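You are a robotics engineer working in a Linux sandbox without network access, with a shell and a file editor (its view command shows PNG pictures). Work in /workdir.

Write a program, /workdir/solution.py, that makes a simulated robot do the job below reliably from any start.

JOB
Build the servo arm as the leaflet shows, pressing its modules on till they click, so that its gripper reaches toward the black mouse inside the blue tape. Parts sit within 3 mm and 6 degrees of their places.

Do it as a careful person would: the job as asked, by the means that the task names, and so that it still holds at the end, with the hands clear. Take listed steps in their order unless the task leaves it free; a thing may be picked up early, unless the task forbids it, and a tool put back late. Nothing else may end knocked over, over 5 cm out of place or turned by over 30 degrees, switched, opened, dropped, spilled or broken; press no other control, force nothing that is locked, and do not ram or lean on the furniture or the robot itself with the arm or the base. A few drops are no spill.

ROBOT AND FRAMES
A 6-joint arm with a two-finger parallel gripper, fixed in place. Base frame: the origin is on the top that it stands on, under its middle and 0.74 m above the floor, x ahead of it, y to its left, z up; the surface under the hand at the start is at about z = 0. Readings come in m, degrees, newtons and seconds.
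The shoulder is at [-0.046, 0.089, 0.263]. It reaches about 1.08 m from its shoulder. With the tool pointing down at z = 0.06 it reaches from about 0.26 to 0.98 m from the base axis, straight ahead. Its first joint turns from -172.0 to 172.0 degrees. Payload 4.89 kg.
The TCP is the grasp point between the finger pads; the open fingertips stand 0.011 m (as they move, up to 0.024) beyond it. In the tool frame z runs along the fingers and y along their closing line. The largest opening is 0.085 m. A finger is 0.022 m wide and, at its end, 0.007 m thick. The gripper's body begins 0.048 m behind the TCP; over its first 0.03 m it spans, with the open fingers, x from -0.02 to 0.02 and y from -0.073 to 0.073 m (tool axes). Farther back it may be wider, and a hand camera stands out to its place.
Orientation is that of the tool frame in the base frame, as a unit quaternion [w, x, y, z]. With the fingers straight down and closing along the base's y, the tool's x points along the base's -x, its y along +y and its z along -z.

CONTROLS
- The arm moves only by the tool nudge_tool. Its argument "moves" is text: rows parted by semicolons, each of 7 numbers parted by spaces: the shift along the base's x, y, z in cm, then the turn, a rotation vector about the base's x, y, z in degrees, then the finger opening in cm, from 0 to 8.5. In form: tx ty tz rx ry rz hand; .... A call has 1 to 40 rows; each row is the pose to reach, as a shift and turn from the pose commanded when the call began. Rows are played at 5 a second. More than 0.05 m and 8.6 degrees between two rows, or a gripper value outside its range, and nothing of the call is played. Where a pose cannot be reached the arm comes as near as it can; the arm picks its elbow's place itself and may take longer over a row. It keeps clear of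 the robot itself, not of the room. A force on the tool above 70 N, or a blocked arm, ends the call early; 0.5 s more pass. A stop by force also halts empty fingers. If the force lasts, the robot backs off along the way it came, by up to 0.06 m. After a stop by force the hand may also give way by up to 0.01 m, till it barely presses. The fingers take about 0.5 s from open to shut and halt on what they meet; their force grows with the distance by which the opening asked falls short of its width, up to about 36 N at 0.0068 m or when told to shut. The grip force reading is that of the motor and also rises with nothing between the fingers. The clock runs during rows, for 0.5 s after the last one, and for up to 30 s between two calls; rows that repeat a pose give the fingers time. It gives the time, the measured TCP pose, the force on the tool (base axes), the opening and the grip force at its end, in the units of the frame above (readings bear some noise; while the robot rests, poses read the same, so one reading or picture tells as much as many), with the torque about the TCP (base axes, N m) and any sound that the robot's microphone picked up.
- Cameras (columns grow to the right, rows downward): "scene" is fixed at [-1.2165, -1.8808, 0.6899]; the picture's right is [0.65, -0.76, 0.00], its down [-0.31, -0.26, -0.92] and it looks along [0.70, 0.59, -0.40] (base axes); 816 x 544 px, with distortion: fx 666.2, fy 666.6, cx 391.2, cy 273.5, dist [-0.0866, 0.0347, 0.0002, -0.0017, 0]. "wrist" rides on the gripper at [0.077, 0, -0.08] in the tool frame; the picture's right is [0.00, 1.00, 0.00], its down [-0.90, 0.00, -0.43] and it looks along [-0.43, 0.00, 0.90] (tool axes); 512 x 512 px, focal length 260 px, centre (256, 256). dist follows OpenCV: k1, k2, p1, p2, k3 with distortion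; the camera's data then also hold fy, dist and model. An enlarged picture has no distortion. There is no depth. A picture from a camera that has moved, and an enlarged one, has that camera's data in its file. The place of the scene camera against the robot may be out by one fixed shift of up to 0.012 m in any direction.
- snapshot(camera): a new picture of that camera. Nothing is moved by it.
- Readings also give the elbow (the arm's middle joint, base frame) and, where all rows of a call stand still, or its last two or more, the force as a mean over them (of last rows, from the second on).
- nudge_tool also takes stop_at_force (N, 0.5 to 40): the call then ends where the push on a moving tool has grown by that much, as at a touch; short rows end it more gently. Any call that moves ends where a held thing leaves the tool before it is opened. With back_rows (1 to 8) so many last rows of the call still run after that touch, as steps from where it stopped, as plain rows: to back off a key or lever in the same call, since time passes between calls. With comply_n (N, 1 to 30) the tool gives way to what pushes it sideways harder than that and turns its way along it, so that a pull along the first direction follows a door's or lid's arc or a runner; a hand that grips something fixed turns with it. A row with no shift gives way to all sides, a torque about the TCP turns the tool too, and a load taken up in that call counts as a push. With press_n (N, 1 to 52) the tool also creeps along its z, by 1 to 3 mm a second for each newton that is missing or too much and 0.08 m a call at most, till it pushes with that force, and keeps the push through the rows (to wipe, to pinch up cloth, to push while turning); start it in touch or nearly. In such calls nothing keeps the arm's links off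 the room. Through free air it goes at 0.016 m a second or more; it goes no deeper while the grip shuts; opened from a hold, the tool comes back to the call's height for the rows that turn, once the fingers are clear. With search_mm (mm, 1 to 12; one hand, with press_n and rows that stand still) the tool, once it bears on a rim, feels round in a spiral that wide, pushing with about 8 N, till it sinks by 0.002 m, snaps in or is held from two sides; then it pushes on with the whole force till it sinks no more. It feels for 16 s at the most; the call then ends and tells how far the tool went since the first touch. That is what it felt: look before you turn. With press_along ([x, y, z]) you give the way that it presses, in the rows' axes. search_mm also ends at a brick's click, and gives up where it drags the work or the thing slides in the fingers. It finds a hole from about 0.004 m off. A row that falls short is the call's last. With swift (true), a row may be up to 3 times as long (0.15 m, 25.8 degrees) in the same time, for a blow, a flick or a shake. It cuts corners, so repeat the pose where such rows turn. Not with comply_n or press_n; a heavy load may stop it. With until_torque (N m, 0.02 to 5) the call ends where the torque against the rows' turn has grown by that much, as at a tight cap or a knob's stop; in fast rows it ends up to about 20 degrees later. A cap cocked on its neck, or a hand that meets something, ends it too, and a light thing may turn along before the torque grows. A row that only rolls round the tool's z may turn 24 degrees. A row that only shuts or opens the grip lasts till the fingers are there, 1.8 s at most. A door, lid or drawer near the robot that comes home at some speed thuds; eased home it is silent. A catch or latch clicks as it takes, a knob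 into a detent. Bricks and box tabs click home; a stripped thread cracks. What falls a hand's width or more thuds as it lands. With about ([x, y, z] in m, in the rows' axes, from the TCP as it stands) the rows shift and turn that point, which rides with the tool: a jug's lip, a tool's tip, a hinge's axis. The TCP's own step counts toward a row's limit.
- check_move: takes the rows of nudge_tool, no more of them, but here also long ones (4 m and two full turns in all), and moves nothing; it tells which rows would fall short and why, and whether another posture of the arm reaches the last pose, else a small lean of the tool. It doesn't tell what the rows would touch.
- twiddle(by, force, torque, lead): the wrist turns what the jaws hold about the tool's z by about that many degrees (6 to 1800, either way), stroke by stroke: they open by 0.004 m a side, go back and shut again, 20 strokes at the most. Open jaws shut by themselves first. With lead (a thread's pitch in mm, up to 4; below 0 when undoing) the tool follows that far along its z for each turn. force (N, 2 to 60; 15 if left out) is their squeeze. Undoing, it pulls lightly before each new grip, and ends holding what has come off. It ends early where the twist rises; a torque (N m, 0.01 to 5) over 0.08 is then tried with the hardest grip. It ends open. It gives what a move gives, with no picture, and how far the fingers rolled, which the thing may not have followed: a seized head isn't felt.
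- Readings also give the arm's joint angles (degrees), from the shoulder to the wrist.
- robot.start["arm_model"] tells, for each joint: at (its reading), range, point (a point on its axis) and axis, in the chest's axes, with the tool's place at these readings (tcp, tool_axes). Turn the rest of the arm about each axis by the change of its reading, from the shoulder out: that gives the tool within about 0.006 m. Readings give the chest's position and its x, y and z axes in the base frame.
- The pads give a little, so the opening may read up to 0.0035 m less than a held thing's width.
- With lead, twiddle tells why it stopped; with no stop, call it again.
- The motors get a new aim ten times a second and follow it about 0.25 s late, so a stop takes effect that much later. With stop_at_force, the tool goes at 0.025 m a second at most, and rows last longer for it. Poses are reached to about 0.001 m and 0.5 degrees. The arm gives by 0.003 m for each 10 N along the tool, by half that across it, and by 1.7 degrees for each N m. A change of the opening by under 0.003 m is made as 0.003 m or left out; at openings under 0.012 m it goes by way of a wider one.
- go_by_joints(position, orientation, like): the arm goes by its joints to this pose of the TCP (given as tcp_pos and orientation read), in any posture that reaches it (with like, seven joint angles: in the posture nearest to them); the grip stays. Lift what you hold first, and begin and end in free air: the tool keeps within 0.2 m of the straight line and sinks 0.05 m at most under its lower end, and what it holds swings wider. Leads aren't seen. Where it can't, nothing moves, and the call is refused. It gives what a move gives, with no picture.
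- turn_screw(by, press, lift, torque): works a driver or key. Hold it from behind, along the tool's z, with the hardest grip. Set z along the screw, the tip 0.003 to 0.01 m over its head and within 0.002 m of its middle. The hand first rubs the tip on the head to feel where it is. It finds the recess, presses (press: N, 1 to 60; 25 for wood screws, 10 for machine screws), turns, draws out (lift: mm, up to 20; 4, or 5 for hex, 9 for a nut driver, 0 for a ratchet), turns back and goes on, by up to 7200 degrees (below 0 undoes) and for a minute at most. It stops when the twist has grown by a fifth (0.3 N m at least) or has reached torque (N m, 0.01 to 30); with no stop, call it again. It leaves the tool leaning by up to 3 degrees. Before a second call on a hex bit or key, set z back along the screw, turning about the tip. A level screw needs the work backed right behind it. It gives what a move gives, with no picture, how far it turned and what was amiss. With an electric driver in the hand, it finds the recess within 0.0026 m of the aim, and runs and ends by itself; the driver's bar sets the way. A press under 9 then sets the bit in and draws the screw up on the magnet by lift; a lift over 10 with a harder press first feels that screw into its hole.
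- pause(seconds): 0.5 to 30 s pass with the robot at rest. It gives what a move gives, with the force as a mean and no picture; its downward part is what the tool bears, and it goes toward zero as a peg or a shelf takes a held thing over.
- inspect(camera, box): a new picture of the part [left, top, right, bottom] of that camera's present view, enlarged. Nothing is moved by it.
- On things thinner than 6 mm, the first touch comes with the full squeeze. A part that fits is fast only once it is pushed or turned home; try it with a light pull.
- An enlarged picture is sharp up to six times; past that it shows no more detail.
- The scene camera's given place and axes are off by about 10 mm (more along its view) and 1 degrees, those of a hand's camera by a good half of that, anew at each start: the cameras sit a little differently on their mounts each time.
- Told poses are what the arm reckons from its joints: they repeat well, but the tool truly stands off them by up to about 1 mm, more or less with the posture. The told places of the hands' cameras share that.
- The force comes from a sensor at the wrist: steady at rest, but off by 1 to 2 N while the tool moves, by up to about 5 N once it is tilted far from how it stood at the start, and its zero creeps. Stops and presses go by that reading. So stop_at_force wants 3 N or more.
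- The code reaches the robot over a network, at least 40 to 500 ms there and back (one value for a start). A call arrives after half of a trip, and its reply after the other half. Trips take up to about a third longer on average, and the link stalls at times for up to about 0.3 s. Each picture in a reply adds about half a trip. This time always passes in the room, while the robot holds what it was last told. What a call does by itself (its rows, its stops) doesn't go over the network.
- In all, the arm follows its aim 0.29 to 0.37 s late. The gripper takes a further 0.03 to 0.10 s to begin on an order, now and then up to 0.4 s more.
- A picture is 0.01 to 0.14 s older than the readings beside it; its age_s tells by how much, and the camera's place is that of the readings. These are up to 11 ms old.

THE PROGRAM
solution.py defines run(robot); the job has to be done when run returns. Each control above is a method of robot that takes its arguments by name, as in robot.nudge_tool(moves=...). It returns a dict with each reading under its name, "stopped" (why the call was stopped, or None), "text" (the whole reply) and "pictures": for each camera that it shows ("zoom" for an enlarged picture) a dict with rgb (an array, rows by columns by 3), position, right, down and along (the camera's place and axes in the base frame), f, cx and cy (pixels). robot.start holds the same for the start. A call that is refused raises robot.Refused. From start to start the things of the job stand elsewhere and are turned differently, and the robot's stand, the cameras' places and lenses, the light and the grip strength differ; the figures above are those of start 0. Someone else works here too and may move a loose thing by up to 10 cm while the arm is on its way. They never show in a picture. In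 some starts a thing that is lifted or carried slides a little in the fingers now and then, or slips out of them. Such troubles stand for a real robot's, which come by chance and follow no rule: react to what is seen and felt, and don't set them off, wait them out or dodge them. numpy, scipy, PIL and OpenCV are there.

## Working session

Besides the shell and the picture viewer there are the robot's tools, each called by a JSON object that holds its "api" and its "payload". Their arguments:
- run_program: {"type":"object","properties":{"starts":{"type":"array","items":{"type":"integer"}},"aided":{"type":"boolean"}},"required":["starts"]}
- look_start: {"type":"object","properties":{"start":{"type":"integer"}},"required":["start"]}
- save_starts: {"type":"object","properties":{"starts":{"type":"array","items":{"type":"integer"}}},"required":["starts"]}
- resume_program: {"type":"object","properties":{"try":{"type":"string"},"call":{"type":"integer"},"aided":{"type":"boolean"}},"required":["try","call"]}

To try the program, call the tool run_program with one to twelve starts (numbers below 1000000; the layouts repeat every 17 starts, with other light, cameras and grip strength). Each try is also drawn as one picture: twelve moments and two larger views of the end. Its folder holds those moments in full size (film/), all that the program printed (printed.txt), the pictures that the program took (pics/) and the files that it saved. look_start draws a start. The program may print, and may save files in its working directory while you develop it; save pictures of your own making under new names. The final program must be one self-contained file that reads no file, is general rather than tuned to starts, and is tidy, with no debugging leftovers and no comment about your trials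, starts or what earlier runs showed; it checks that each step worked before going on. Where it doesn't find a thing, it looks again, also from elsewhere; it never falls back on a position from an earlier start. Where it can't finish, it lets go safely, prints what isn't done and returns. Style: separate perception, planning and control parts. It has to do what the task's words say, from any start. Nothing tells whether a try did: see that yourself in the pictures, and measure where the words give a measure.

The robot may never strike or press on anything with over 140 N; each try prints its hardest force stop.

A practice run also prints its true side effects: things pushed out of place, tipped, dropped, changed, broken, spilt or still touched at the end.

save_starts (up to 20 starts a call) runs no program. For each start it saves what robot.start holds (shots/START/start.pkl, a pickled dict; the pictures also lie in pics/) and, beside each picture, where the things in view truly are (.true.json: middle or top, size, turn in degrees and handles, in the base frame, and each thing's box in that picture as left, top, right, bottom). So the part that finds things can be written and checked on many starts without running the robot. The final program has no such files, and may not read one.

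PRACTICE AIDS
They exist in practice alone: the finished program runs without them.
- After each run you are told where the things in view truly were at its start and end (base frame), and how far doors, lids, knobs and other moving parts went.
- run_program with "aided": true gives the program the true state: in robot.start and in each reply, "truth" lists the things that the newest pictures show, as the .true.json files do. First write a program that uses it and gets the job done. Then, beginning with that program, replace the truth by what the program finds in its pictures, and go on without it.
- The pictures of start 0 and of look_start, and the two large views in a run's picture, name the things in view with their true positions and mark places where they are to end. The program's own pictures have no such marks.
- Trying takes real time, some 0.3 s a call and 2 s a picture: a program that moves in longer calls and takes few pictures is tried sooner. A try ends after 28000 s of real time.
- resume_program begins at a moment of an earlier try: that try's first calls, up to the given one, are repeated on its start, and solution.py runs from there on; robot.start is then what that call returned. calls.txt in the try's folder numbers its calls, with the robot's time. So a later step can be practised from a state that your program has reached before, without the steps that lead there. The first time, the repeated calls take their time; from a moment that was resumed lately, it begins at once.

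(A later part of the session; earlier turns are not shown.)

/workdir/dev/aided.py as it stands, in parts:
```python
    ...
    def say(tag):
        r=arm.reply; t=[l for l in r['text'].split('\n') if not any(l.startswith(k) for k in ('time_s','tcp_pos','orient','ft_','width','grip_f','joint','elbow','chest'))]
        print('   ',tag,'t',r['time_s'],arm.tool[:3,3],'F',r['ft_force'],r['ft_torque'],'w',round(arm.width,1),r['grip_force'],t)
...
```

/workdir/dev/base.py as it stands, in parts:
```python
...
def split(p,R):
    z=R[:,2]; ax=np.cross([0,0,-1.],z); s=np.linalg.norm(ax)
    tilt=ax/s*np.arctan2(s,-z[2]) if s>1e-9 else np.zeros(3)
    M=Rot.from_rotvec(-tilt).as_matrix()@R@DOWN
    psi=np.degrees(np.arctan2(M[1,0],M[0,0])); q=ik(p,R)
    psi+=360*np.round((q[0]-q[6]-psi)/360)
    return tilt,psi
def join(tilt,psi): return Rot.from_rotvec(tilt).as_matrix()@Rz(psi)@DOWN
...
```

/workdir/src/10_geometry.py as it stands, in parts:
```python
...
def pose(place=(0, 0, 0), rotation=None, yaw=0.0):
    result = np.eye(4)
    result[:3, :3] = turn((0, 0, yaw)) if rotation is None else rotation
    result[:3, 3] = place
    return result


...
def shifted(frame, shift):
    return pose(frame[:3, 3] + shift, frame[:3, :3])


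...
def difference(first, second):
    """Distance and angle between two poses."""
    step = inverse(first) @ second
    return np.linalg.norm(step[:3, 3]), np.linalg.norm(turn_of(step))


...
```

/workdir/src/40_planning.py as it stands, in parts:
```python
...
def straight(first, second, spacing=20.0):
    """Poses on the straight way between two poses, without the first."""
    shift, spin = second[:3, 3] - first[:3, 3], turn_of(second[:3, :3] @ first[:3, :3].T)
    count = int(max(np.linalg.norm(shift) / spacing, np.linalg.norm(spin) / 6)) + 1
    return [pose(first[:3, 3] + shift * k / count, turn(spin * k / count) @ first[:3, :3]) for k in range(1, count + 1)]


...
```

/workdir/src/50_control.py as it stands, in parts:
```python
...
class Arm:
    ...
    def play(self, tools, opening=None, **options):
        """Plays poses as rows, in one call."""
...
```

```bash
cd /workdir; cat src/40_planning.py src/50_control.py dev/aided.py
```

```text
# ======================================================================================
# Planning
# ======================================================================================

class Kinematics:
    """The arm's joint angles and links for a tool pose, with the elbow up and the wrist down."""

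    def __init__(self, start):
        model = start['arm_model']
        points, axes = np.array(model['point']) * 1000, np.array(model['axis'])
        side = axes[1]
        self.shoulder = np.array(start['chest position']) * 1000 + points[0]
        self.offset = (points[6] - points[0]) @ side
        self.upper, self.fore, self.wrist = (np.linalg.norm(np.cross(points[b] - points[a], side))
                                             for a, b in ((1, 3), (3, 4), (4, 5)))
        self.wrist = abs((points[6] - points[4]) @ axes[5])
        self.hand = (np.array(model['tcp']) * 1000 - points[5]) @ axes[6]
        self.limits = np.delete(np.array(model['range']), 2, axis=0) + [3, -3]
        self.limits[2] = (9, 156)
        self.limits[4] = (25, 155)

    def solve(self, tool):
        """Joint angles and the links as (end, end, radius); None where the pose is out of reach."""
        along = tool[:3, 2]
        centre = tool[:3, 3] - self.hand * along
        x, y, _ = centre - self.shoulder
        if np.hypot(x, y) < self.offset + 12:
            return None
        swing = np.degrees(np.arctan2(y, x) - np.arcsin(self.offset / np.hypot(x, y)))
        ahead, side = heading(swing), heading(swing + 90)
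        stub = unit(np.array([-along[2] * side[1], along[2] * side[0], along[0] * side[1] - along[1] * side[0]]))
        knuckle = centre - self.wrist * stub
        out, up = (knuckle - self.shoulder) @ ahead, knuckle[2] - self.shoulder[2]
        cosine = (out ** 2 + up ** 2 - self.upper ** 2 - self.fore ** 2) / (2 * self.upper * self.fore)
        if abs(cosine) > 1:
            return None
        bend = np.arccos(cosine)
        lean = np.arctan2(out, up) - np.arctan2(self.fore * np.sin(bend), self.upper + self.fore * cosine)
        pitch = lean + bend - np.arctan2(-stub[2], stub @ ahead)
        roll = np.arctan2(tool[:3, 1] @ stub, -tool[:3, 0] @ stub)
        joints = np.r_[swing, np.degrees([lean, bend, pitch, np.arccos(np.clip(along @ side, -1, 1)), roll])]
        if (joints < self.limits[:, 0]).any() or (joints > self.limits[:, 1]).any():
            return None
        elbow = self.shoulder + self.upper * (ahead * np.sin(lean) + np.array(Z) * np.cos(lean))
        aside = self.offset * side
        links = [(self.shoulder + aside, elbow + aside, 62), (elbow, elbow + aside, 62), (elbow, knuckle - aside, 50),
                 (knuckle - aside - 20 * side, knuckle, 46), (knuckle - 25 * stub, centre, 44),
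                 (centre - 25 * along, centre + 90 * along, 44)]
        return joints, links

    def reaches(self, tool):
        return self.solve(tool) is not None

    def coordinates(self, tool):
        """Bearing, radius, height, lean (x, y) and yaw; the yaw follows the last joint's winding."""
        x, y, _ = tool[:3, 3] - self.shoulder
        along = tool[:3, 2]
        lean = unit([along[1], -along[0], 0]) * np.degrees(np.arccos(np.clip(-along[2], -1, 1)))
        bearing, yaw = np.degrees(np.arctan2(y, x)), yaw_of(turn(-lean) @ tool[:3, :3] @ DOWNWARD)
        solved = self.solve(tool)
        wound = solved[0][0] - solved[0][5] if solved else bearing
        return np.array([bearing, np.hypot(x, y), tool[2, 3], lean[0], lean[1], wound + wrap(yaw - wound)])

    def tool_at(self, values):
        bearing, radius, height, lean_x, lean_y, yaw = values
        place = np.r_[self.shoulder[:2] + radius * heading(bearing)[:2], height]
        return pose(place, turn((lean_x, lean_y, 0)) @ turn((0, 0, yaw)) @ DOWNWARD)


@functools.cache
def surface(shape):
    """Points spread over a shape's surface."""
    spacing = float(np.clip(shape.radius / 16, 3.5, 14))
    clouds = []
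    for solid in shape.solids:
        for first, second in solid.edges:
            clouds.append(np.linspace(first, second, 2 + int(np.linalg.norm(second - first) / spacing)))
        lines = [np.linspace(a, b, 2 + int((b - a) / spacing)) for a, b in zip(solid.low, solid.high)]
        grid = np.stack(np.meshgrid(*lines), -1).reshape(-1, 3)
        gaps = solid.gap(grid)
        clouds.append(grid[(gaps < 0.01) & (gaps > -0.9 * spacing)])
    cloud = np.concatenate(clouds)
    return cloud[np.unique(np.round(cloud / (spacing / 2)), axis=0, return_index=True)[1]]


@dataclass
class Scene:
    """What the robot knows of the table."""
    board: np.ndarray = None
    table: float = 0.0
    loose: dict = field(default_factory=dict)       # name of a part: its pose
    built: dict = field(default_factory=dict)       # name of a part: its pose on the board
    fixtures: list = field(default_factory=list)    # (shape, pose)
    clutter: np.ndarray = field(default_factory=lambda: np.zeros((0, 3)))

    def seat(self, name):
        return self.board @ pose(PARTS[name].seat)

    def things(self, without=None):
        """All known things as (shape, pose)."""
        found = [(PARTS[name].shape, place) for name, place in self.loose.items() if name != without]
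        found += [(PARTS[name].shape, self.board @ place) for name, place in self.built.items() if name != without]
        return found + self.fixtures + ([] if self.board is None else [(BOARD, self.board)])

    def cloud(self, without=None):
        return np.concatenate([apply(place, surface(shape)) for shape, place in self.things(without)] + [self.clutter])


def box_gaps(boxes, points):
    """The least distance from each box to some points."""
    if not len(points):
        return np.full(len(boxes), np.inf)
    outside = np.maximum(boxes[:, None, 0] - points, points - boxes[:, None, 1])
    return (np.sqrt((np.maximum(outside, 0) ** 2).sum(2)) + np.minimum(outside.max(2), 0)).min(1)


CORNERS = np.array(list(itertools.product((0, 1), repeat=3)))


def lowest(boxes, frame):
    return apply(frame, boxes[:, CORNERS, np.arange(3)])[..., 2].min()


def shape_boxes(shape):
    return np.array([(solid.low, solid.high) for solid in shape.solids])


@dataclass
class Load:
    """A part in the fingers."""
    name: str
    pinch: Pinch
    hold: np.ndarray        # the part's pose in the tool's frame

    @property
    def shape(self):
        return PARTS[self.name].shape


class Space:
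    """Tells how far the hand, its load and the arm keep from the things on the table."""

    def __init__(self, kinematics, scene, without=None):
        self.kinematics, self.table = kinematics, scene.table
        self.points = scene.cloud(without)
        tall = self.points[self.points[:, 2] > 45]
        self.tall = tall[np.unique(np.round(tall / 10), axis=0, return_index=True)[1]]

    def near(self, boxes, frame, within):
        local = apply(inverse(frame), self.points)
        close = ((local > boxes[:, 0].min(0) - within) & (local < boxes[:, 1].max(0) + within)).all(1)
        return min(box_gaps(boxes, local[close]).min(), within)

    def room(self, tool, opening, load=None, within=30.0):
        """The least gap, counted up to a limit; below zero where the pose is blocked or out of reach."""
        solved = self.kinematics.solve(tool)
        if solved is None:
            return -100.0
        boxes = hand_boxes(opening)
        if lowest(boxes[:2], tool) < self.table + 1.2:
            return -100.0
        gap = min(self.near(boxes[:6], tool, within), self.near(boxes[6:], tool, within),
                  lowest(boxes[4:], tool) - self.table)
        for first, second, radius in solved[1]:
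            gap = min(gap, min(first[2], second[2]) - radius - self.table)
            if len(self.tall) and min(first[2], second[2]) - radius - within < self.tall[:, 2].max():
                share = np.clip((self.tall - first) @ (second - first) / ((second - first) ** 2).sum(), 0, 1)
                nearest = np.linalg.norm(self.tall - first - share[:, None] * (second - first), axis=1).min()
                gap = min(gap, nearest - radius - 6)
        if load is not None:
            gap = min(gap, self.near(shape_boxes(load.shape), tool @ load.hold, within))
        return gap

    def room_along(self, tools, opening, load=None, needed=-99.0):
        least = np.inf
        for tool in tools:
            least = min(least, self.room(tool, opening, load))
            if least < needed:
                break
        return least


def straight(first, second, spacing=20.0):
    """Poses on the straight way between two poses, without the first."""
    shift, spin = second[:3, 3] - first[:3, 3], turn_of(second[:3, :3] @ first[:3, :3].T)
    count = int(max(np.linalg.norm(shift) / spacing, np.linalg.norm(spin) / 6)) + 1
    return [pose(first[:3, 3] + shift * k / count, turn(spin * k / count) @ first[:3, :3]) for k in range(1, count + 1)]


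def arc(kinematics, first, second, height):
    """Poses that rise to a height, swing over and sink again; lower where the reach demands it."""
    start, goal = kinematics.coordinates(first), kinematics.coordinates(second)
    change = goal - start
    length = np.hypot(np.radians(change[0]) * max(start[1], goal[1]), change[1])
    count = int(max(length / 22, (abs(change[5]) + np.hypot(*change[3:5])) / 6)) + 1
    corners = []
    for share in np.linspace(0, 1, count + 1):
        values = start + share * change
        for level in np.r_[np.arange(height, min(start[2], goal[2]), -12.0), values[2]]:
            tool = kinematics.tool_at(np.r_[values[:2], level, values[3:]])
            if kinematics.reaches(tool):
                corners.append(tool)
                break
        else:
            return None
    corners = [first] + corners + [second]
    return [tool for a, b in zip(corners, corners[1:]) if max(difference(a, b)) > 0.01 for tool in straight(a, b, 25)] or [second]


def route(space, first, second, opening, load=None, margin=22.0):
    """The lowest way between two poses that keeps a margin, or else the roomiest; None if all are blocked."""
    ends = min(space.room(first, opening, load), space.room(second, opening, load))
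    needed = min(margin, ends - 1.5)
    best, best_room = None, min(3.0, needed - 1)
    floor = max(first[2, 3], second[2, 3])
    for height in floor + np.array([0, 25, 50, 80, 115, 150, 200, 260, 330]):
        tools = arc(space.kinematics, first, second, height)
        if tools is None:
            continue
        between = [tool for tool in tools if min(np.linalg.norm((tool - end)[:2, 3]) for end in (first, second)) > 35]
        room = space.room_along(tools, opening, load, best_room)
        if room >= needed and space.room_along(between, opening, load, margin) >= margin:
            return tools
        if room > best_room:
            best, best_room = tools, room
    return best


def look_pose(lens, target, azimuth, elevation, distance):
    """The tool pose from which the camera looks straight at a point."""
    along = heading(azimuth) * np.cos(np.radians(elevation)) - np.array(Z) * np.sin(np.radians(elevation))
    right = heading(azimuth + 90)
    camera = pose(np.asarray(target) - along * distance, np.c_[right, np.cross(along, right), along])
    return camera @ inverse(lens.mount)


def pinch_pose(pinch, place, flip, lean=0.0, slide=0.0, lift=0.0):
    """The tool's pose for a pinch on a part; None unless the fingers would close level."""
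    closing = place[:3, :3] @ np.array(pinch.closing, float) * flip
    if abs(closing[2]) > 0.3:
        return None
    along = turn(closing * lean) @ unit(-np.array(Z) + closing * closing[2])
    frame = pose(apply(place, pinch.point), np.c_[np.cross(closing, along), closing, along])
    return shifted(frame @ pose((slide, 0, pinch.depth - tip_reach(pinch.width))), (0, 0, lift))


@dataclass
class Pick:
    """How to take a part: the tool's pose, the opening on the way in, and the gap that leaves."""
    load: Load
    tool: np.ndarray
    opening: float
    room: float

    def hover(self, distance):
        return self.tool @ pose((0, 0, -distance))


def plan_pick(space, name, place, pinch, tool):
    """The best opening for taking a part with the tool at a pose; None if the hand has no room."""
    if tool is None or not space.kinematics.reaches(tool):
        return None
    own = apply(inverse(tool) @ place, surface(PARTS[name].shape))
    best = None
    for extra in (18, 12, 8, 5):
        opening = min(pinch.width + extra, FULL_OPENING)
        swept = hand_boxes(opening)
        swept[:, 0, 2] -= 60
        self_gap = min(box_gaps(swept, own).min(), box_gaps(hand_boxes(pinch.width)[2:], own).min() + 1.5)
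        if self_gap < 1.5:
            continue
        way = [tool @ pose((0, 0, -back)) for back in (0, 15, 35, 60)]
        room = min(space.room_along(way, opening, needed=1.0), space.room(tool, pinch.width), extra / 2)
        if room > 1.0 and (best is None or room > best.room):
            best = Pick(Load(name, pinch, inverse(tool) @ place), tool, opening, room)
        if room >= extra / 2:
            break
    return best


def plan_seating(space, scene, name):
    """Takes and seats a part with the tool upright: the pick and the part's pose on the board, or None."""
    part, place = PARTS[name], scene.loose[name]
    if place[2, 2] < 0.98:
        return None
    options = []
    for rank, pinch in enumerate(pinch for pinch in part.pinches if pinch.seats):
        for flip, spin in itertools.product((1, -1), np.arange(0, 360, part.period) if part.period < 180 else (0,)):
            if flip < 0 and part.period < 180:
                continue
            start = place @ pose(yaw=spin)
            pick = plan_pick(space, name, start, pinch, pinch_pose(pinch, start, flip))
            if pick is None:
                continue
            for end_spin in np.arange(0, 360, max(part.period, 90)):
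                seat = pose(part.seat, yaw=end_spin)
                tool = scene.board @ seat @ inverse(pick.load.hold)
                room = space.room_along([shifted(tool, (0, 0, up)) for up in (0, 20, 50)], pinch.width + 8, needed=0.8)
                if room < 0.8:
                    continue
                rolls = [space.kinematics.solve(t)[0][5] for t in (pick.tool, tool)]
                wide = space.room(shifted(tool, (0, 0, 45)), pinch.width + 8)
                cost = (-min(pick.room, 7) - 0.5 * min(room, 4) - 0.1 * wide + abs(rolls[0] - rolls[1]) / 200
                        + sum(max(abs(roll) - 160, 0) for roll in rolls) / 2 + (1.5 * rank if len(part.pinches) < 8 else 0))
                if part.keyed_unseen:
                    cost += max(abs(rolls[1]) - 100, 0)
                options.append((cost, pick, seat))
    return min(options, key=lambda option: option[0])[1:] if options else None


# ======================================================================================
# Control
# ======================================================================================

class Trouble(Exception):
    """A step did not go as planned."""


class Arm:
    """Moves the tool and takes pictures."""

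    def __init__(self, robot):
        self.robot = robot
        self.lens = Lens()
        self.opening = FULL_OPENING         # as last asked for
        self.camera_offsets = []
        self.note(robot.start)
        self.aim = self.tool

    def note(self, reply):
        w, x, y, z = reply['orientation']
        self.tool = pose(np.array(reply['tcp_pos']) * 1000, Rotation.from_quat([x, y, z, w]).as_matrix())
        self.width = reply['width'] * 1000
        self.force = np.array(reply['ft_force'])
        self.reply = reply
        return reply

    def play(self, tools, opening=None, **options):
        """Plays poses as rows, in one call."""
        self.opening = self.opening if opening is None else float(np.clip(opening, 0, FULL_OPENING))
        rows = [np.r_[(tool[:3, 3] - self.aim[:3, 3]) / 10, turn_of(tool[:3, :3] @ self.aim[:3, :3].T), self.opening / 10]
                for tool in tools]
        reply = self.note(self.robot.nudge_tool(moves='; '.join(' '.join(f'{v:.3f}' for v in row) for row in rows), **options))
        if reply['stopped'] or 'press_n' in options or difference(tools[-1], self.tool)[0] > 2:
            self.aim = self.tool
        else:
            self.aim = blend(tools[-1], self.tool, 0.5)
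        return reply

    def follow(self, tools, opening=None, speed=1.0):
        """Goes through the poses, starting and ending gently."""
        rows = pace([self.aim] + list(tools), speed)
        rows += [rows[-1]] * 2
        for first in range(0, len(rows), 40):
            reply = self.play(rows[first:first + 40], opening)
            if reply['stopped']:
                raise Trouble(f"the arm stopped on its way: {reply['stopped']}")
        if difference(rows[-1], self.tool)[0] > 5:
            raise Trouble('the arm fell short of its aim')

    def move(self, tool, opening=None, speed=1.0):
        self.follow(straight(self.aim, tool), opening, speed)

    def feel(self, tool, force, spacing=5.0):
        """Goes straight to a pose unless the tool meets something; tells whether it did."""
        rows = straight(self.aim, tool, spacing)
        return bool(self.play(rows[:39] + [rows[:39][-1]], stop_at_force=force)['stopped'])

    def fingers(self, opening, rows=3):
        return self.play([self.aim] * rows, opening)

    def view(self, points=None, pad=1.25):
        """A picture; enlarged on the given points, if any."""
        if points is None:
            picture = self.robot.snapshot(camera='wrist')['pictures']['wrist']
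        else:
            whole = self.robot.start['pictures']['wrist']
            pixels = View(whole, self.tool, self.width, self.lens).pixels(points)
            side = whole['rgb'].shape[0]
            low, high = np.clip(pixels.min(0), 0, side), np.clip(pixels.max(0), 0, side)
            size = int(np.clip((high - low).max() * pad, side / 5, side - 2))
            left, top = np.clip((low + high - size) / 2, 0, side - size).astype(int)
            reply = self.robot.inspect(camera='wrist', box=[int(left), int(top), int(left + size), int(top + size)])
            picture = reply['pictures']['zoom']
        axes = Rotation.from_matrix(np.c_[picture['right'], picture['down'], picture['along']]).as_matrix()
        told = pose(np.array(picture['position']) * 1000, axes) @ inverse(TOLD_MOUNT)
        self.camera_offsets.append(told[:3, 3] - self.tool[:3, 3])
        told = shifted(told, -np.mean(self.camera_offsets, axis=0))
        return View(picture, blend(self.tool, told, 0.5), self.width, self.lens)


def blend(first, second, share):
    step = turn_of(second[:3, :3] @ first[:3, :3].T)
    return pose(first[:3, 3] + share * (second - first)[:3, 3], turn(step * share) @ first[:3, :3])


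def pace(tools, speed):
    """Rows along a path, within the limits of a row and slower at both ends."""
    efforts = [max(shift / 44, spin / 8) / speed for shift, spin in map(difference, tools, tools[1:])]
    marks = np.r_[0, np.cumsum(efforts)] + np.arange(len(tools)) * 1e-9
    count = int(np.ceil(marks[-1] + 1.2))
    steps = np.minimum(np.minimum(np.arange(1, count + 1), np.arange(count, 0, -1)) * 0.4, 1)
    while steps.sum() < marks[-1]:
        steps = np.insert(steps, len(steps) // 2, 1.0)
    places = np.interp(np.cumsum(steps) / steps.sum() * marks[-1], marks, np.arange(len(tools)))
    return [blend(tools[min(int(at), len(tools) - 2)], tools[min(int(at), len(tools) - 2) + 1],
                  at - min(int(at), len(tools) - 2)) for at in places]

import pickle
NAMES={'arm battery':'battery','black mouse':'mouse','servo controller':'controller','red stop button':'stop button','blue elbow servo':'elbow servo','forearm tube':'forearm','small gripper':'gripper','white camera':'camera'}
def truth_pose(o,shape): return pose((o['centre'][0]*1000,o['centre'][1]*1000,0),yaw=o['yaw'])@pose((-shape.middle[0],-shape.middle[1],0))
def run(robot):
    np.set_printoptions(suppress=True,precision=2,linewidth=200)
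    arm=Arm(robot); kin=Kinematics(robot.start); scene=Scene(); LOG=[]; TR={}
    def truth(rep):
        for o in rep.get('truth',[]) or []: TR[NAMES.get(o['name'],o['name'])]=o
    ins=robot.inspect; 
    def insp(**k):
        r=ins(**k); truth(r); return r
    robot.inspect=insp
    def view(tag,pts=None,**k):
        v=arm.view(pts); LOG.append(dict(tag=tag,rgb=v.rgb,f=v.focal,c=v.centre+0.5,tool=v.tool,w=v.opening,**k)); return v
    def go(tool,opening,load=None,without=None):
        w=route(Space(kin,scene,without),arm.aim,tool,opening,load)
        if w is None: raise Trouble('no route')
        arm.follow(w,opening if load is None else None)
    def say(tag):
        r=arm.reply; t=[l for l in r['text'].split('\n') if not any(l.startswith(k) for k in ('time_s','tcp_pos','orient','ft_','width','grip_f','joint','elbow','chest'))]
        print('   ',tag,'t',r['time_s'],arm.tool[:3,3],'F',r['ft_force'],r['ft_torque'],'w',round(arm.width,1),r['grip_force'],t)
    truth(robot.start)
    try:
        arm.move(shifted(arm.aim,(0,0,400-arm.aim[2,3])))
        for b in (30,0,-30):
            go(kin.tool_at([b,560,400,0,0,b]),85); truth(robot.snapshot(camera='wrist'))
        print(sorted(TR))
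        scene.board=truth_pose(TR['arm base board'],BOARD)
        scene.fixtures=[(STAND,truth_pose(TR['wooden gripper stand'],STAND))]+[(LEAFLET,truth_pose(TR[n],LEAFLET)) for n in('arm leaflet','board leaflet') if n in TR]
        for n in PARTS: scene.loose[n]=truth_pose(TR[n],PARTS[n].shape)
        vs=[]; by=yaw_of(scene.board)
        for az,el in ((0,85),(0,55),(70,55),(110,80),(-60,60),(-120,75)):
            t=look_pose(arm.lens,scene.board[:3,3],by+az,el,370)
            if Space(kin,scene).room(t,85)<20: continue
            go(t,85); vs.append(view('cal',apply(scene.board,BOARD.points)))
        bs=[fit_pose(BOARD,scene.board,[v],(20,20,20,.1,.1,5),(18,14,10,7,5,3,2)).place for v in vs]
        s=calibrate(arm.lens,vs,guess_mount(arm.lens,vs,bs)); scene.board=s.place; scene.table=s.place[2,3]
        print('board',s.place[:3,3],yaw_of(s.place),turn_of(s.place),s.support,'mount',arm.lens.mount[:3,3])
        LOG.append(dict(tag='mount',mount=arm.lens.mount,board=scene.board))
        for w in (0,85):
            arm.fingers(w,5); view('fingers',apply(arm.tool,[[0,-w/2-15,25],[0,w/2+15,-20],[-11,0,-20],[11,0,25]]))
        for x,y in ((-330,-130),(-330,120),(-60,130),(-60,-170),(230,-170),(230,120),(420,100),(420,-170)):
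            c=apply(scene.board,(x,y,0)); br=np.degrees(np.arctan2(c[1],c[0]))
            for el in (85,75,65,55):
                t=look_pose(arm.lens,c,br,el,460)
                if Space(kin,scene).room(t,85)>25: break
            else: continue
            go(t,85); view('survey'); view('survey',c+np.array([[150,150,0],[-150,-150,0],[150,-150,0],[-150,150,0]]))
        for n,part in PARTS.items():
            print('==',n); sh=part.shape
            scene.loose[n]=shifted(scene.loose[n],(0,0,scene.table))
            plan=plan_seating(Space(kin,scene,n),scene,n)
            if plan is None: print('no plan'); continue
            pick,seat=plan; T=pick.tool@pick.load.hold
            go(pick.hover(60),pick.opening)
            v=view('hover',apply(T,sh.points),name=n,T=T); s=fit_pose(sh,T,[v],others=scene.things(n)); print('  seen',s.place[:3,3]-T[:3,3],wrap(yaw_of(s.place)-yaw_of(T)),s.support,'room',pick.room,pick.opening,pick.load.pinch)
            T=s.place if n!='stop button' else pose(s.place[:3,3],T[:3,:3]); tool=T@inverse(pick.load.hold); load=pick.load
            arm.move(tool@pose((0,0,-25))); arm.feel(tool,8); say('down')
            arm.fingers(0,4); say('shut')
            load.hold=inverse(arm.tool)@T; load.hold[1,3]=(inverse(tool)@T)[1,3]
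            view('grip',apply(arm.tool@load.hold,sh.points),name=n,T=arm.tool@load.hold)
            del scene.loose[n]
            arm.move(shifted(arm.aim,(0,0,40))); say('lift')
            end=scene.board@seat@inverse(load.hold)
            go(shifted(end,(0,0,part.travel+40)),load.pinch.width,load); say('over')
            T=arm.tool@load.hold; v=view('over',np.r_[apply(T,sh.points),apply(scene.board@seat,sh.points)],name=n,T=T)
            s=fit_pose(sh,T,[v],(3,.3,1,.5,3,.5),axes=arm.tool[:3,:3]); d=inverse(arm.tool)@s.place; print('  in hand',d[:3,3]-load.hold[:3,3],turn_of(d[:3,:3]@load.hold[:3,:3].T),s.support)
            arm.move(shifted(end,(0,0,part.travel+4)),speed=.5); print('    end',end[:3,3])
            arm.feel(shifted(end,(0,0,-1)),5,1.5); say('touch %.1f'%(arm.tool[2,3]-end[2,3]))
            if part.clicks:
                if arm.tool[2,3]-end[2,3]>part.travel-3 and part.keyed_unseen:
                    for a in range(1,10):
                        arm.play([pose(arm.aim[:3,3],turn((0,0,k))@arm.aim[:3,:3]) for k in (2,4,6,8,10,10)],press_n=6); say('twist %.1f'%(arm.tool[2,3]-end[2,3]))
                        if arm.tool[2,3]-end[2,3]<part.travel-3: break
                for f in (12,20,30):
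                    r=arm.play([arm.aim]*6,press_n=f); say('press %d %.1f'%(f,arm.tool[2,3]-end[2,3]))
                    if 'click' in r['text']: break
            view('seated',apply(scene.board@seat,sh.points),name=n,T=scene.board@seat)
            arm.fingers(load.pinch.width+8); say('open')
            arm.move(shifted(arm.aim,(0,0,60)))
            scene.built[n]=seat; T=scene.board@seat
            v=view('after',apply(T,sh.points),name=n,T=T); s=fit_pose(sh,T,[v],others=scene.things(n)); print('  after',(inverse(T)@s.place)[:3,3],yaw_of(inverse(T)@s.place),s.support,TR[n]['centre'],TR[n]['yaw'],TR[n]['tilt'],TR[n]['foot_top_z'],apply(T,sh.middle))
    finally:
        pickle.dump(LOG,open('log.pkl','wb'))
```

{"api": "run_program", "payload": {"starts": [10], "aided": true}}

```text
start 10: the program crashed; ended at 113 s after 64 calls; force stops 0; side effects: none; picture: runs/007_start10/film.png
truly, at the start (base frame, m): arm battery middle [0.293, 0.442, 0.013], turned 94.0 degrees; black mouse middle [0.363, 0.345, 0.016], turned -89.0 degrees; servo controller middle [0.183, 0.346, 0.012], turned 103.0 degrees; red stop button middle [0.453, -0.016, 0.013], turned -76.0 degrees; base servo middle [0.528, 0.09, 0.024], turned -122.0 degrees; turntable middle [0.632, 0.032, 0.012], turned -180.0 degrees; shoulder servo middle [0.664, -0.042, 0.024], turned -32.0 degrees; upper arm link middle [0.895, 0.273, 0.039], turned -144.0 degrees; blue elbow servo middle [0.83, 0.18, 0.024], turned 173.0 degrees; forearm tube middle [0.664, 0.379, 0.013], turned 1.0 degrees; counterweight middle [0.851, 0.338, 0.008], turned -25.0 degrees; wrist servo middle [0.18, 0.213, 0.033], turned -74.0 degrees; small gripper middle [0.361, -0.047, 0.06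], turned -2.0 degrees; white camera middle [0.287, 0.364, 0.013], turned 10.0 degrees; wooden gripper stand middle [0.255, 0.165, 0.047], turned 0.0 degrees; arm base board middle [0.555, 0.22, 0.019], turned 0.0 degrees
truly, at the end (base frame, m): arm battery middle [0.55, 0.172, 0.029], turned 0.0 degrees; black mouse middle [0.363, 0.345, 0.016], turned -89.0 degrees; servo controller middle [0.183, 0.346, 0.012], turned 103.0 degrees; red stop button middle [0.453, -0.016, 0.013], turned -76.0 degrees; base servo middle [0.528, 0.09, 0.024], turned -122.0 degrees; turntable middle [0.632, 0.032, 0.012], turned -180.0 degrees; shoulder servo middle [0.664, -0.042, 0.024], turned -32.0 degrees; upper arm link middle [0.895, 0.273, 0.039], turned -144.0 degrees; blue elbow servo middle [0.83, 0.18, 0.024], turned 173.0 degrees; forearm tube middle [0.664, 0.379, 0.013], turned 1.0 degrees; counterweight middle [0.851, 0.338, 0.008], turned -25.0 degrees; wrist servo middle [0.18, 0.213, 0.033], turned -74.0 degrees; small gripper middle [0.361, -0.047, 0.06], turned -2.0 degrees; arm base board middle [0.555, 0.22, 0.019], turned 0.0 degrees; wooden gripper stand middle [0.255, 0.165, 0.047], turned 0.0 degrees; arm leaflet middle [0.563, 0.532, 0.133], turned 2.0 degrees
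, 'base servo', 'battery', 'camera', 'controller', 'counterweight', 'elbow servo', 'forearm', 'gripper', 'mouse', 'shoulder servo', 'stop button', 'turntable', 'upper arm link', 'wooden gripper stand', 'wrist servo']
board [555.21 219.35   0.05] -0.08848947367172653 [-0.04 -0.02 -0.09] [0.96 0.95 0.99 0.94 0.9  0.95] mount [ 74.78  -0.77 -81.  ]
== battery
  seen [ 0.    0.14 -0.36] 0.1306569252602401 [0.92] room 7.411017273039818 68 Pinch(closing=(1, 0, 0), point=(0, 0, 19), width=50, depth=6, seats=True)
    down t 87.4 [293.3 442.4  33.7] F [0.2, -0.1, 0.4] [0.01, 0.04, 0.01] w 68.4 0.0 []
    shut t 89.2 [293.4 442.5  33.9] F [0.5, -0.5, 0.7] [0.07, 0.09, 0.0] w 49.9 37.9 ['mean force: [0.32, -0.4, 0.79]']
    lift t 91.5 [293.2 442.1  73.4] F [0.0, 0.0, -1.9] [-0.01, 0.01, -0.01] w 49.9 37.3 ['mean force: [-0.23, 0.13, -1.6]']
    over t 96.1 [550.1 170.5  99.9] F [-0.5, -0.1, -0.5] [0.03, -0.06, 0.01] w 49.9 38.3 ['mean force: [-0.24, 0.23, -0.83]']
  in hand [-0.99 -0.04  1.02] [ 0.01  1.07 -0.1 ] [1.]
    end [550.11 170.96  49.99]
    touch 0.3 t 101.8 [550.1 171.5  50.3] F [0.2, -0.1, 0.2] [0.01, 0.01, 0.0] w 49.9 37.3 ["stopped in row 12: the force on the tool changed by as much as was asked; the commanded pose now lies on the row's line, as far along as the tool got"]
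    press 12 0.2 t 103.9 [550.4 171.5  50.2] F [-3.1, -0.9, 11.0] [0.14, 0.04, -0.01] w 49.9 37.4 ['mean force: [-2.74, -1.09, 10.1]']
    press 20 0.2 t 105.9 [550.5 171.6  50.2] F [-5.3, -1.5, 18.6] [0.14, 0.15, -0.07] w 49.9 37.8 ['mean force: [-5.29, -1.33, 18.08]']
    press 30 0.1 t 107.9 [550.5 171.6  50.1] F [-8.6, -1.6, 29.3] [0.1, 0.22, -0.05] w 49.9 37.6 ['mean force: [-8.39, -1.74, 28.27]']
    open t 111.2 [550.4 171.7  50.2] F [0.4, 0.0, -0.1] [-0.01, 0.07, 0.02] w 58.0 0.0 ['mean force: [0.55, 0.06, 0.01]']
Traceback (most recent call last):
  File "solution.py", line 1064, in run
    arm.move(shifted(arm.aim,(0,0,60)))
    ~~~~~~~~^^^^^^^^^^^^^^^^^^^^^^^^^^^
  File "solution.py", line 938, in move
    self.follow(straight(self.aim, tool), opening, speed)
    ~~~~~~~~~~~^^^^^^^^^^^^^^^^^^^^^^^^^^^^^^^^^^^^^^^^^^
  File "solution.py", line 935, in follow
    raise Trouble('the arm fell short of its aim')
<run_path>.Trouble: the arm fell short of its aim
```

```bash
cd /workdir/runs/007_start10; ls; tail -n 12 calls.txt | cut -c1-700; cat printed.txt | head -30 | cut -c1-300
```

```text
calls.txt
film
film.png
log.pkl
pics
printed.txt
solution.py
53 89.5 s inspect
54 91.5 s nudge_tool
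55 96.1 s nudge_tool
56 96.4 s inspect
57 98.6 s nudge_tool
58 101.8 s nudge_tool
59 103.9 s nudge_tool
60 105.9 s nudge_tool
61 107.9 s nudge_tool
62 108.2 s inspect
63 111.2 s nudge_tool
64 113.1 s nudge_tool
['arm base board', 'arm leaflet', 'base servo', 'battery', 'camera', 'controller', 'counterweight', 'elbow servo', 'forearm', 'gripper', 'mouse', 'shoulder servo', 'stop button', 'turntable', 'upper arm link', 'wooden gripper stand', 'wrist servo']
board [555.21 219.35   0.05] -0.08848947367172653 [-0.04 -0.02 -0.09] [0.96 0.95 0.99 0.94 0.9  0.95] mount [ 74.78  -0.77 -81.  ]
== battery
  seen [ 0.    0.14 -0.36] 0.1306569252602401 [0.92] room 7.411017273039818 68 Pinch(closing=(1, 0, 0), point=(0, 0, 19), width=50, depth=6, seats=True)
    down t 87.4 [293.3 442.4  33.7] F [0.2, -0.1, 0.4] [0.01, 0.04, 0.01] w 68.4 0.0 []
    shut t 89.2 [293.4 442.5  33.9] F [0.5, -0.5, 0.7] [0.07, 0.09, 0.0] w 49.9 37.9 ['mean force: [0.32, -0.4, 0.79]']
    lift t 91.5 [293.2 442.1  73.4] F [0.0, 0.0, -1.9] [-0.01, 0.01, -0.01] w 49.9 37.3 ['mean force: [-0.23, 0.13, -1.6]']
    over t 96.1 [550.1 170.5  99.9] F [-0.5, -0.1, -0.5] [0.03, -0.06, 0.01] w 49.9 38.3 ['mean force: [-0.24, 0.23, -0.83]']
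  in hand [-0.99 -0.04  1.02] [ 0.01  1.07 -0.1 ] [1.]
    end [550.11 170.96  49.99]
    touch 0.3 t 101.8 [550.1 171.5  50.3] F [0.2, -0.1, 0.2] [0.01, 0.01, 0.0] w 49.9 37.3 ["stopped in row 12: the force on the tool changed by as much as was asked; the commanded pose now lies on the row's line, as far along as the tool got"]
    press 12 0.2 t 103.9 [550.4 171.5  50.2] F [-3.1, -0.9, 11.0] [0.14, 0.04, -0.01] w 49.9 37.4 ['mean force: [-2.74, -1.09, 10.1]']
    press 20 0.2 t 105.9 [550.5 171.6  50.2] F [-5.3, -1.5, 18.6] [0.14, 0.15, -0.07] w 49.9 37.8 ['mean force: [-5.29, -1.33, 18.08]']
    press 30 0.1 t 107.9 [550.5 171.6  50.1] F [-8.6, -1.6, 29.3] [0.1, 0.22, -0.05] w 49.9 37.6 ['mean force: [-8.39, -1.74, 28.27]']
    open t 111.2 [550.4 171.7  50.2] F [0.4, 0.0, -0.1] [-0.01, 0.07, 0.02] w 58.0 0.0 ['mean force: [0.55, 0.06, 0.01]']
Traceback (most recent call last):
  File "solution.py", line 1064, in run
    arm.move(shifted(arm.aim,(0,0,60)))
    ~~~~~~~~^^^^^^^^^^^^^^^^^^^^^^^^^^^
  File "solution.py", line 938, in move
    self.follow(straight(self.aim, tool), opening, speed)
    ~~~~~~~~~~~^^^^^^^^^^^^^^^^^^^^^^^^^^^^^^^^^^^^^^^^^^
  File "solution.py", line 935, in follow
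    raise Trouble('the arm fell short of its aim')
<run_path>.Trouble: the arm fell short of its aim
```

```bash
cd /workdir; cat > solution.py <<'E'
def run(robot):
    print(robot.start['text'])
    def n(m,**k):
        r=robot.nudge_tool(moves=m,**k); print('>>',m,k); print('   ',' | '.join(l for l in r['text'].split('\n') if not l.startswith(('joint','elbow','chest')))); return r
    n('0 0 0 0 0 0 0;0 0 0 0 0 0 0;0 0 0 0 0 0 0')
    n('0 0 0 0 0 0 5.8;0 0 0 0 0 0 5.8;0 0 0 0 0 0 5.8')
    n('0 0 1 0 0 0 5.8;0 0 2 0 0 0 5.8;0 0 2 0 0 0 5.8;0 0 2 0 0 0 5.8')
    n('0 0 1 0 0 0 5.8;0 0 2 0 0 0 5.8;0 0 2 0 0 0 5.8;0 0 2 0 0 0 5.8')
E
```

```text
(no output)
```

{"api": "resume_program", "payload": {"try": "007_start10", "call": 61}}

```text
start 10: the program ran to its end; ended at 116 s after 4 calls; force stops 0; side effects: none; picture: runs/008_start10/film.png
truly, at the start (base frame, m): arm battery middle [0.293, 0.442, 0.013], turned 94.0 degrees; black mouse middle [0.363, 0.345, 0.016], turned -89.0 degrees; servo controller middle [0.183, 0.346, 0.012], turned 103.0 degrees; red stop button middle [0.453, -0.016, 0.013], turned -76.0 degrees; base servo middle [0.528, 0.09, 0.024], turned -122.0 degrees; turntable middle [0.632, 0.032, 0.012], turned -180.0 degrees; shoulder servo middle [0.664, -0.042, 0.024], turned -32.0 degrees; upper arm link middle [0.895, 0.273, 0.039], turned -144.0 degrees; blue elbow servo middle [0.83, 0.18, 0.024], turned 173.0 degrees; forearm tube middle [0.664, 0.379, 0.013], turned 1.0 degrees; counterweight middle [0.851, 0.338, 0.008], turned -25.0 degrees; wrist servo middle [0.18, 0.213, 0.033], turned -74.0 degrees; small gripper middle [0.361, -0.047, 0.06], turned -2.0 degrees; white camera middle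 [0.287, 0.364, 0.013], turned 10.0 degrees; wooden gripper stand middle [0.255, 0.165, 0.047], turned 0.0 degrees; arm base board middle [0.555, 0.22, 0.019], turned 0.0 degrees
truly, at the end (base frame, m): arm battery middle [0.55, 0.172, 0.029], turned 0.0 degrees; black mouse middle [0.363, 0.345, 0.016], turned -89.0 degrees; servo controller middle [0.183, 0.346, 0.012], turned 103.0 degrees; red stop button middle [0.453, -0.016, 0.013], turned -76.0 degrees; base servo middle [0.528, 0.09, 0.024], turned -122.0 degrees; turntable middle [0.632, 0.032, 0.012], turned -180.0 degrees; shoulder servo middle [0.664, -0.042, 0.024], turned -32.0 degrees; upper arm link middle [0.895, 0.273, 0.039], turned -144.0 degrees; blue elbow servo middle [0.83, 0.18, 0.024], turned 173.0 degrees; forearm tube middle [0.664, 0.379, 0.013], turned 1.0 degrees; counterweight middle [0.851, 0.338, 0.008], turned -25.0 degrees; wrist servo middle [0.18, 0.213, 0.033], turned -74.0 degrees; small gripper middle [0.361, -0.047, 0.06], turned -2.0 degrees; arm base board middle [0.555, 0.22, 0.019], turned 0.0 degrees; wooden gripper stand middle [0.255, 0.165, 0.047], turned 0.0 degrees; arm leaflet middle [0.563, 0.532, 0.133], turned 2.0 degrees
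time_s: 107.9
tcp_pos: [0.5505, 0.1717, 0.0498]
orientation: [-0.001, 0.707, 0.707, 0.001]
ft_force: [-8.6, -1.6, 29.3]
mean force: [-8.39, -1.74, 28.27]
ft_torque: [0.1, 0.22, -0.05]
width: 0.0499
grip_force: 37.5
joint angles: [4.3, 29.5, 0.0, 121.0, 150.5, 89.8, 94.2]
elbow: [0.268, 0.0229, 0.6328]
joints allow a turn about the tool's z of: [80.0, -270.0]
chest position: [-0.0, -0.0001, 0.2631]
chest axes: [[1.0, 0.0, 0.0005], [0.0, 1.0, 0.0002], [-0.0005, -0.0002, 1.0]]
>> 0 0 0 0 0 0 0;0 0 0 0 0 0 0;0 0 0 0 0 0 0 {}
    time_s: 109.3 | tcp_pos: [0.5505, 0.1718, 0.0498] | orientation: [-0.001, 0.707, 0.707, 0.001] | ft_force: [-8.6, -1.6, 29.3] | mean force: [-8.58, -1.61, 29.21] | ft_torque: [0.11, 0.2, -0.06] | width: 0.0499 | grip_force: 37.7
>> 0 0 0 0 0 0 5.8;0 0 0 0 0 0 5.8;0 0 0 0 0 0 5.8 {}
    time_s: 112.2 | tcp_pos: [0.5504, 0.1718, 0.0499] | orientation: [-0.001, 0.706, 0.708, 0.001] | ft_force: [0.4, 0.1, 0.4] | mean force: [0.31, 0.39, 0.6] | ft_torque: [-0.01, 0.06, 0.02] | width: 0.058 | grip_force: 0.0
>> 0 0 1 0 0 0 5.8;0 0 2 0 0 0 5.8;0 0 2 0 0 0 5.8;0 0 2 0 0 0 5.8 {}
    time_s: 113.9 | tcp_pos: [0.5502, 0.1718, 0.0585] | orientation: [-0.001, 0.706, 0.708, 0.001] | ft_force: [-0.3, -0.1, -0.5] | mean force: [-0.25, 0.22, -0.62] | ft_torque: [0.01, -0.01, -0.02] | width: 0.058 | grip_force: 0.1
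>> 0 0 1 0 0 0 5.8;0 0 2 0 0 0 5.8;0 0 2 0 0 0 5.8;0 0 2 0 0 0 5.8 {}
    time_s: 115.5 | tcp_pos: [0.5501, 0.1716, 0.0791] | orientation: [-0.001, 0.706, 0.708, 0.001] | ft_force: [-0.3, 0.0, -0.3] | mean force: [-0.24, 0.06, -0.14] | ft_torque: [0.03, -0.03, -0.03] | width: 0.058 | grip_force: 0.0
```

```bash
cd /workdir; python - <<'E'
import re
p='src/50_control.py'; s=open(p).read()
s=s.replace("""        if reply['stopped'] or 'press_n' in options or difference(tools[-1], self.tool)[0] > 2:
            self.aim = self.tool
""","""        if 'press_n' in options:
            self.aim = self.tool @ pose((0, 0, -GIVE * self.force @ self.tool[:3, 2]))
        elif reply['stopped'] or difference(tools[-1], self.tool)[0] > 2:
            self.aim = shifted(self.tool, -GIVE * self.force * (np.linalg.norm(self.force) > 4))
""")
s=s.replace("""class Trouble(Exception):""","""GIVE = 0.37                 # mm by which the arm yields to each newton along the tool


class Trouble(Exception):""")
s=s.replace("""        if difference(rows[-1], self.tool)[0] > 5:
            raise Trouble('the arm fell short of its aim')
""","""        if difference(rows[-1], self.tool)[0] > 2:
            self.play(straight(self.aim, rows[-1])[:38] + [rows[-1]] * 2)
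        if difference(rows[-1], self.tool)[0] > 5:
            raise Trouble('the arm fell short of its aim')
""")
s=s.replace("""    def fingers(self""","""    def ease(self):
        \"\"\"Takes the push off the tool.\"\"\"
        for _ in range(3):
            if -self.force @ self.tool[:3, 2] < 3:
                break
            self.play([self.tool] * 3)

    def fingers(self""")
open(p,'w').write(s)
p='dev/aided.py'; s=open(p).read()
s=s.replace("""                    r=arm.play([arm.aim]*6,press_n=f); say('press %d %.1f'%(f,arm.tool[2,3]-end[2,3]))
                    if 'click' in r['text']: break
""","""                    r=arm.play([arm.aim]*6,press_n=f); say('press %d %.1f'%(f,arm.tool[2,3]-end[2,3]))
                    if 'click' in r['text']: break
                arm.ease(); say('ease')
""")
s=s.replace("for k in ('time_s'","for k in ('mean f','time_s'")
open(p,'w').write(s)
E
cat src/[1-5]*.py dev/aided.py > solution.py
```

```text
(no output)
```

{"api": "run_program", "payload": {"starts": [10], "aided": true}}

```text
start 10: the program ran to its end; ended at 515 s after 289 calls; force stops 0; side effects: none; picture: runs/009_start10/film.png
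truly, at the start (base frame, m): arm battery middle [0.293, 0.442, 0.013], turned 94.0 degrees; black mouse middle [0.363, 0.345, 0.016], turned -89.0 degrees; servo controller middle [0.183, 0.346, 0.012], turned 103.0 degrees; red stop button middle [0.453, -0.016, 0.013], turned -76.0 degrees; base servo middle [0.528, 0.09, 0.024], turned -122.0 degrees; turntable middle [0.632, 0.032, 0.012], turned -180.0 degrees; shoulder servo middle [0.664, -0.042, 0.024], turned -32.0 degrees; upper arm link middle [0.895, 0.273, 0.039], turned -144.0 degrees; blue elbow servo middle [0.83, 0.18, 0.024], turned 173.0 degrees; forearm tube middle [0.664, 0.379, 0.013], turned 1.0 degrees; counterweight middle [0.851, 0.338, 0.008], turned -25.0 degrees; wrist servo middle [0.18, 0.213, 0.033], turned -74.0 degrees; small gripper middle [0.361, -0.047, 0.06], turned -2.0 degrees; white camera middle [0.287, 0.364, 0.013], turned 10.0 degrees; wooden gripper stand middle [0.255, 0.165, 0.047], turned 0.0 degrees; arm base board middle [0.555, 0.22, 0.019], turned 0.0 degrees
truly, at the end (base frame, m): arm battery middle [0.55, 0.171, 0.029], turned 0.0 degrees; black mouse middle [0.469, 0.254, 0.03], turned 0.0 degrees; servo controller middle [0.633, 0.172, 0.029], turned 0.0 degrees; red stop button middle [0.47, 0.172, 0.03], turned 2.0 degrees; base servo middle [0.62, 0.255, 0.04], turned 0.0 degrees; turntable middle [0.63, 0.255, 0.066], turned 180.0 degrees; shoulder servo middle [0.638, 0.255, 0.091], turned 0.0 degrees; upper arm link middle [0.63, 0.255, 0.144], turned 180.0 degrees; blue elbow servo middle [0.638, 0.255, 0.197], turned 0.0 degrees; forearm tube middle [0.664, 0.379, 0.013], turned 1.0 degrees; counterweight middle [0.731, 0.255, 0.008], turned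 -1.0 degrees; wrist servo middle [0.18, 0.213, 0.033], turned -74.0 degrees; small gripper middle [0.467, 0.255, 0.092], turned 0.0 degrees; white camera middle [0.537, 0.241, 0.027], turned 107.0 degrees; arm base board middle [0.555, 0.22, 0.019], turned 0.0 degrees; arm leaflet middle [0.563, 0.532, 0.133], turned 2.0 degrees
), width=23, depth=7.5, seats=True)
    down t 455.3 [361.1 -46.8 127.5] F [0.2, 0.0, 0.1] [0.0, 0.04, 0.0] w 41.3 0.0 []
    shut t 457.2 [361.1 -46.7 127.7] F [-0.1, 0.1, 0.6] [-0.01, 0.02, 0.01] w 22.8 37.7 []
    lift t 459.4 [360.8 -46.8 167.9] F [-0.1, 0.3, -0.3] [-0.02, 0.02, -0.02] w 22.8 37.9 []
    over t 463.2 [470.7 255.1 277.5] F [-0.1, -0.6, -0.1] [0.08, -0.02, 0.0] w 22.8 37.5 []
  in hand [-0.52 -0.05  0.47] [ 0.17 -0.1  -0.02] [0.86]
    end [470.38 254.94 227.35]
    touch -1.2 t 468.7 [470.6 254.6 226.1] F [0.0, -0.4, -0.5] [0.05, 0.02, 0.01] w 22.8 37.4 []
    press 12 -26.7 t 470.7 [470.4 255.1 200.6] F [-0.1, -0.5, -0.2] [0.07, 0.0, 0.0] w 22.8 38.3 []
    press 20 -62.0 t 472.8 [470.7 254.9 165.3] F [-0.4, -0.3, 0.1] [0.04, -0.04, 0.01] w 22.8 38.1 []
    press 30 -68.5 t 474.8 [472.9 255.2 158.8] F [-0.6, 0.1, 28.1] [-0.04, 0.03, 0.01] w 22.8 37.5 []
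    ease t 477.6 [470.8 254.9 159.4] F [0.8, 0.1, 0.6] [0.0, 0.03, -0.01] w 22.8 37.9 []
    open t 479.7 [470.8 254.9 159.4] F [0.4, 0.0, -0.3] [0.01, 0.07, -0.01] w 31.6 0.0 []
  after [-2.79  0.69  0.01] 0.6227712513286692 [0.16] [0.467, 0.255, 0.092] 0.0 2 [0.032, 0.152] [470.27 254.66 159.24]
== camera
  seen [-0.42  0.01 -0.04] -0.19330431359068712 [0.98] room 9.0 42 Pinch(closing=(0, 1, 0), point=(3, 0, 14), width=24, depth=8, seats=True)
    down t 490.5 [289.3 364.6  30. ] F [0.2, -0.3, -0.5] [0.03, 0.05, -0.01] w 41.5 0.0 []
    shut t 492.3 [289.3 364.6  30.1] F [0.5, -0.4, -0.3] [0.05, 0.09, -0.02] w 24.0 38.1 []
    lift t 494.5 [289.3 364.6  70.2] F [0.4, -0.8, 0.1] [0.11, 0.08, -0.04] w 24.0 37.7 []
    over t 498.5 [499.  254.3 315.9] F [0.2, -0.5, 0.5] [0.05, 0.05, 0.01] w 24.0 38.1 []
  in hand [ 0.15  0.05 -0.31] [-0.06  0.97  0.12] [1.]
    end [498.   254.53 266.8 ]
    touch -1.1 t 504.1 [497.8 254.7 265.7] F [0.5, -0.5, 0.0] [0.06, 0.09, 0.02] w 24.0 38.3 []
    press 12 -26.1 t 506.1 [497.8 254.6 240.7] F [-0.2, -0.7, -0.2] [0.07, -0.01, -0.01] w 24.0 38.2 []
    press 20 -62.7 t 508.2 [497.9 254.4 204.1] F [0.2, -0.7, -0.2] [0.1, 0.05, 0.03] w 24.0 37.9 []
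    press 30 -98.2 t 510.2 [497.7 254.3 168.6] F [0.6, -0.2, -0.2] [0.02, 0.1, 0.0] w 24.0 37.8 []
    ease t 510.2 [497.7 254.3 168.6] F [0.6, -0.2, -0.2] [0.02, 0.1, 0.0] w 24.0 37.8 []
    open t 512.3 [497.7 254.3 168.7] F [0.2, 0.0, -0.4] [-0.01, 0.05, -0.01] w 31.9 0.0 ['heard: thud']
  after [ 1.7  -0.57 -0.  ] 9.321235101019202 [0.37] [0.537, 0.241, 0.027] 107.0 90 [0.01, 0.044] [495.23 254.61 249.6 ]
```

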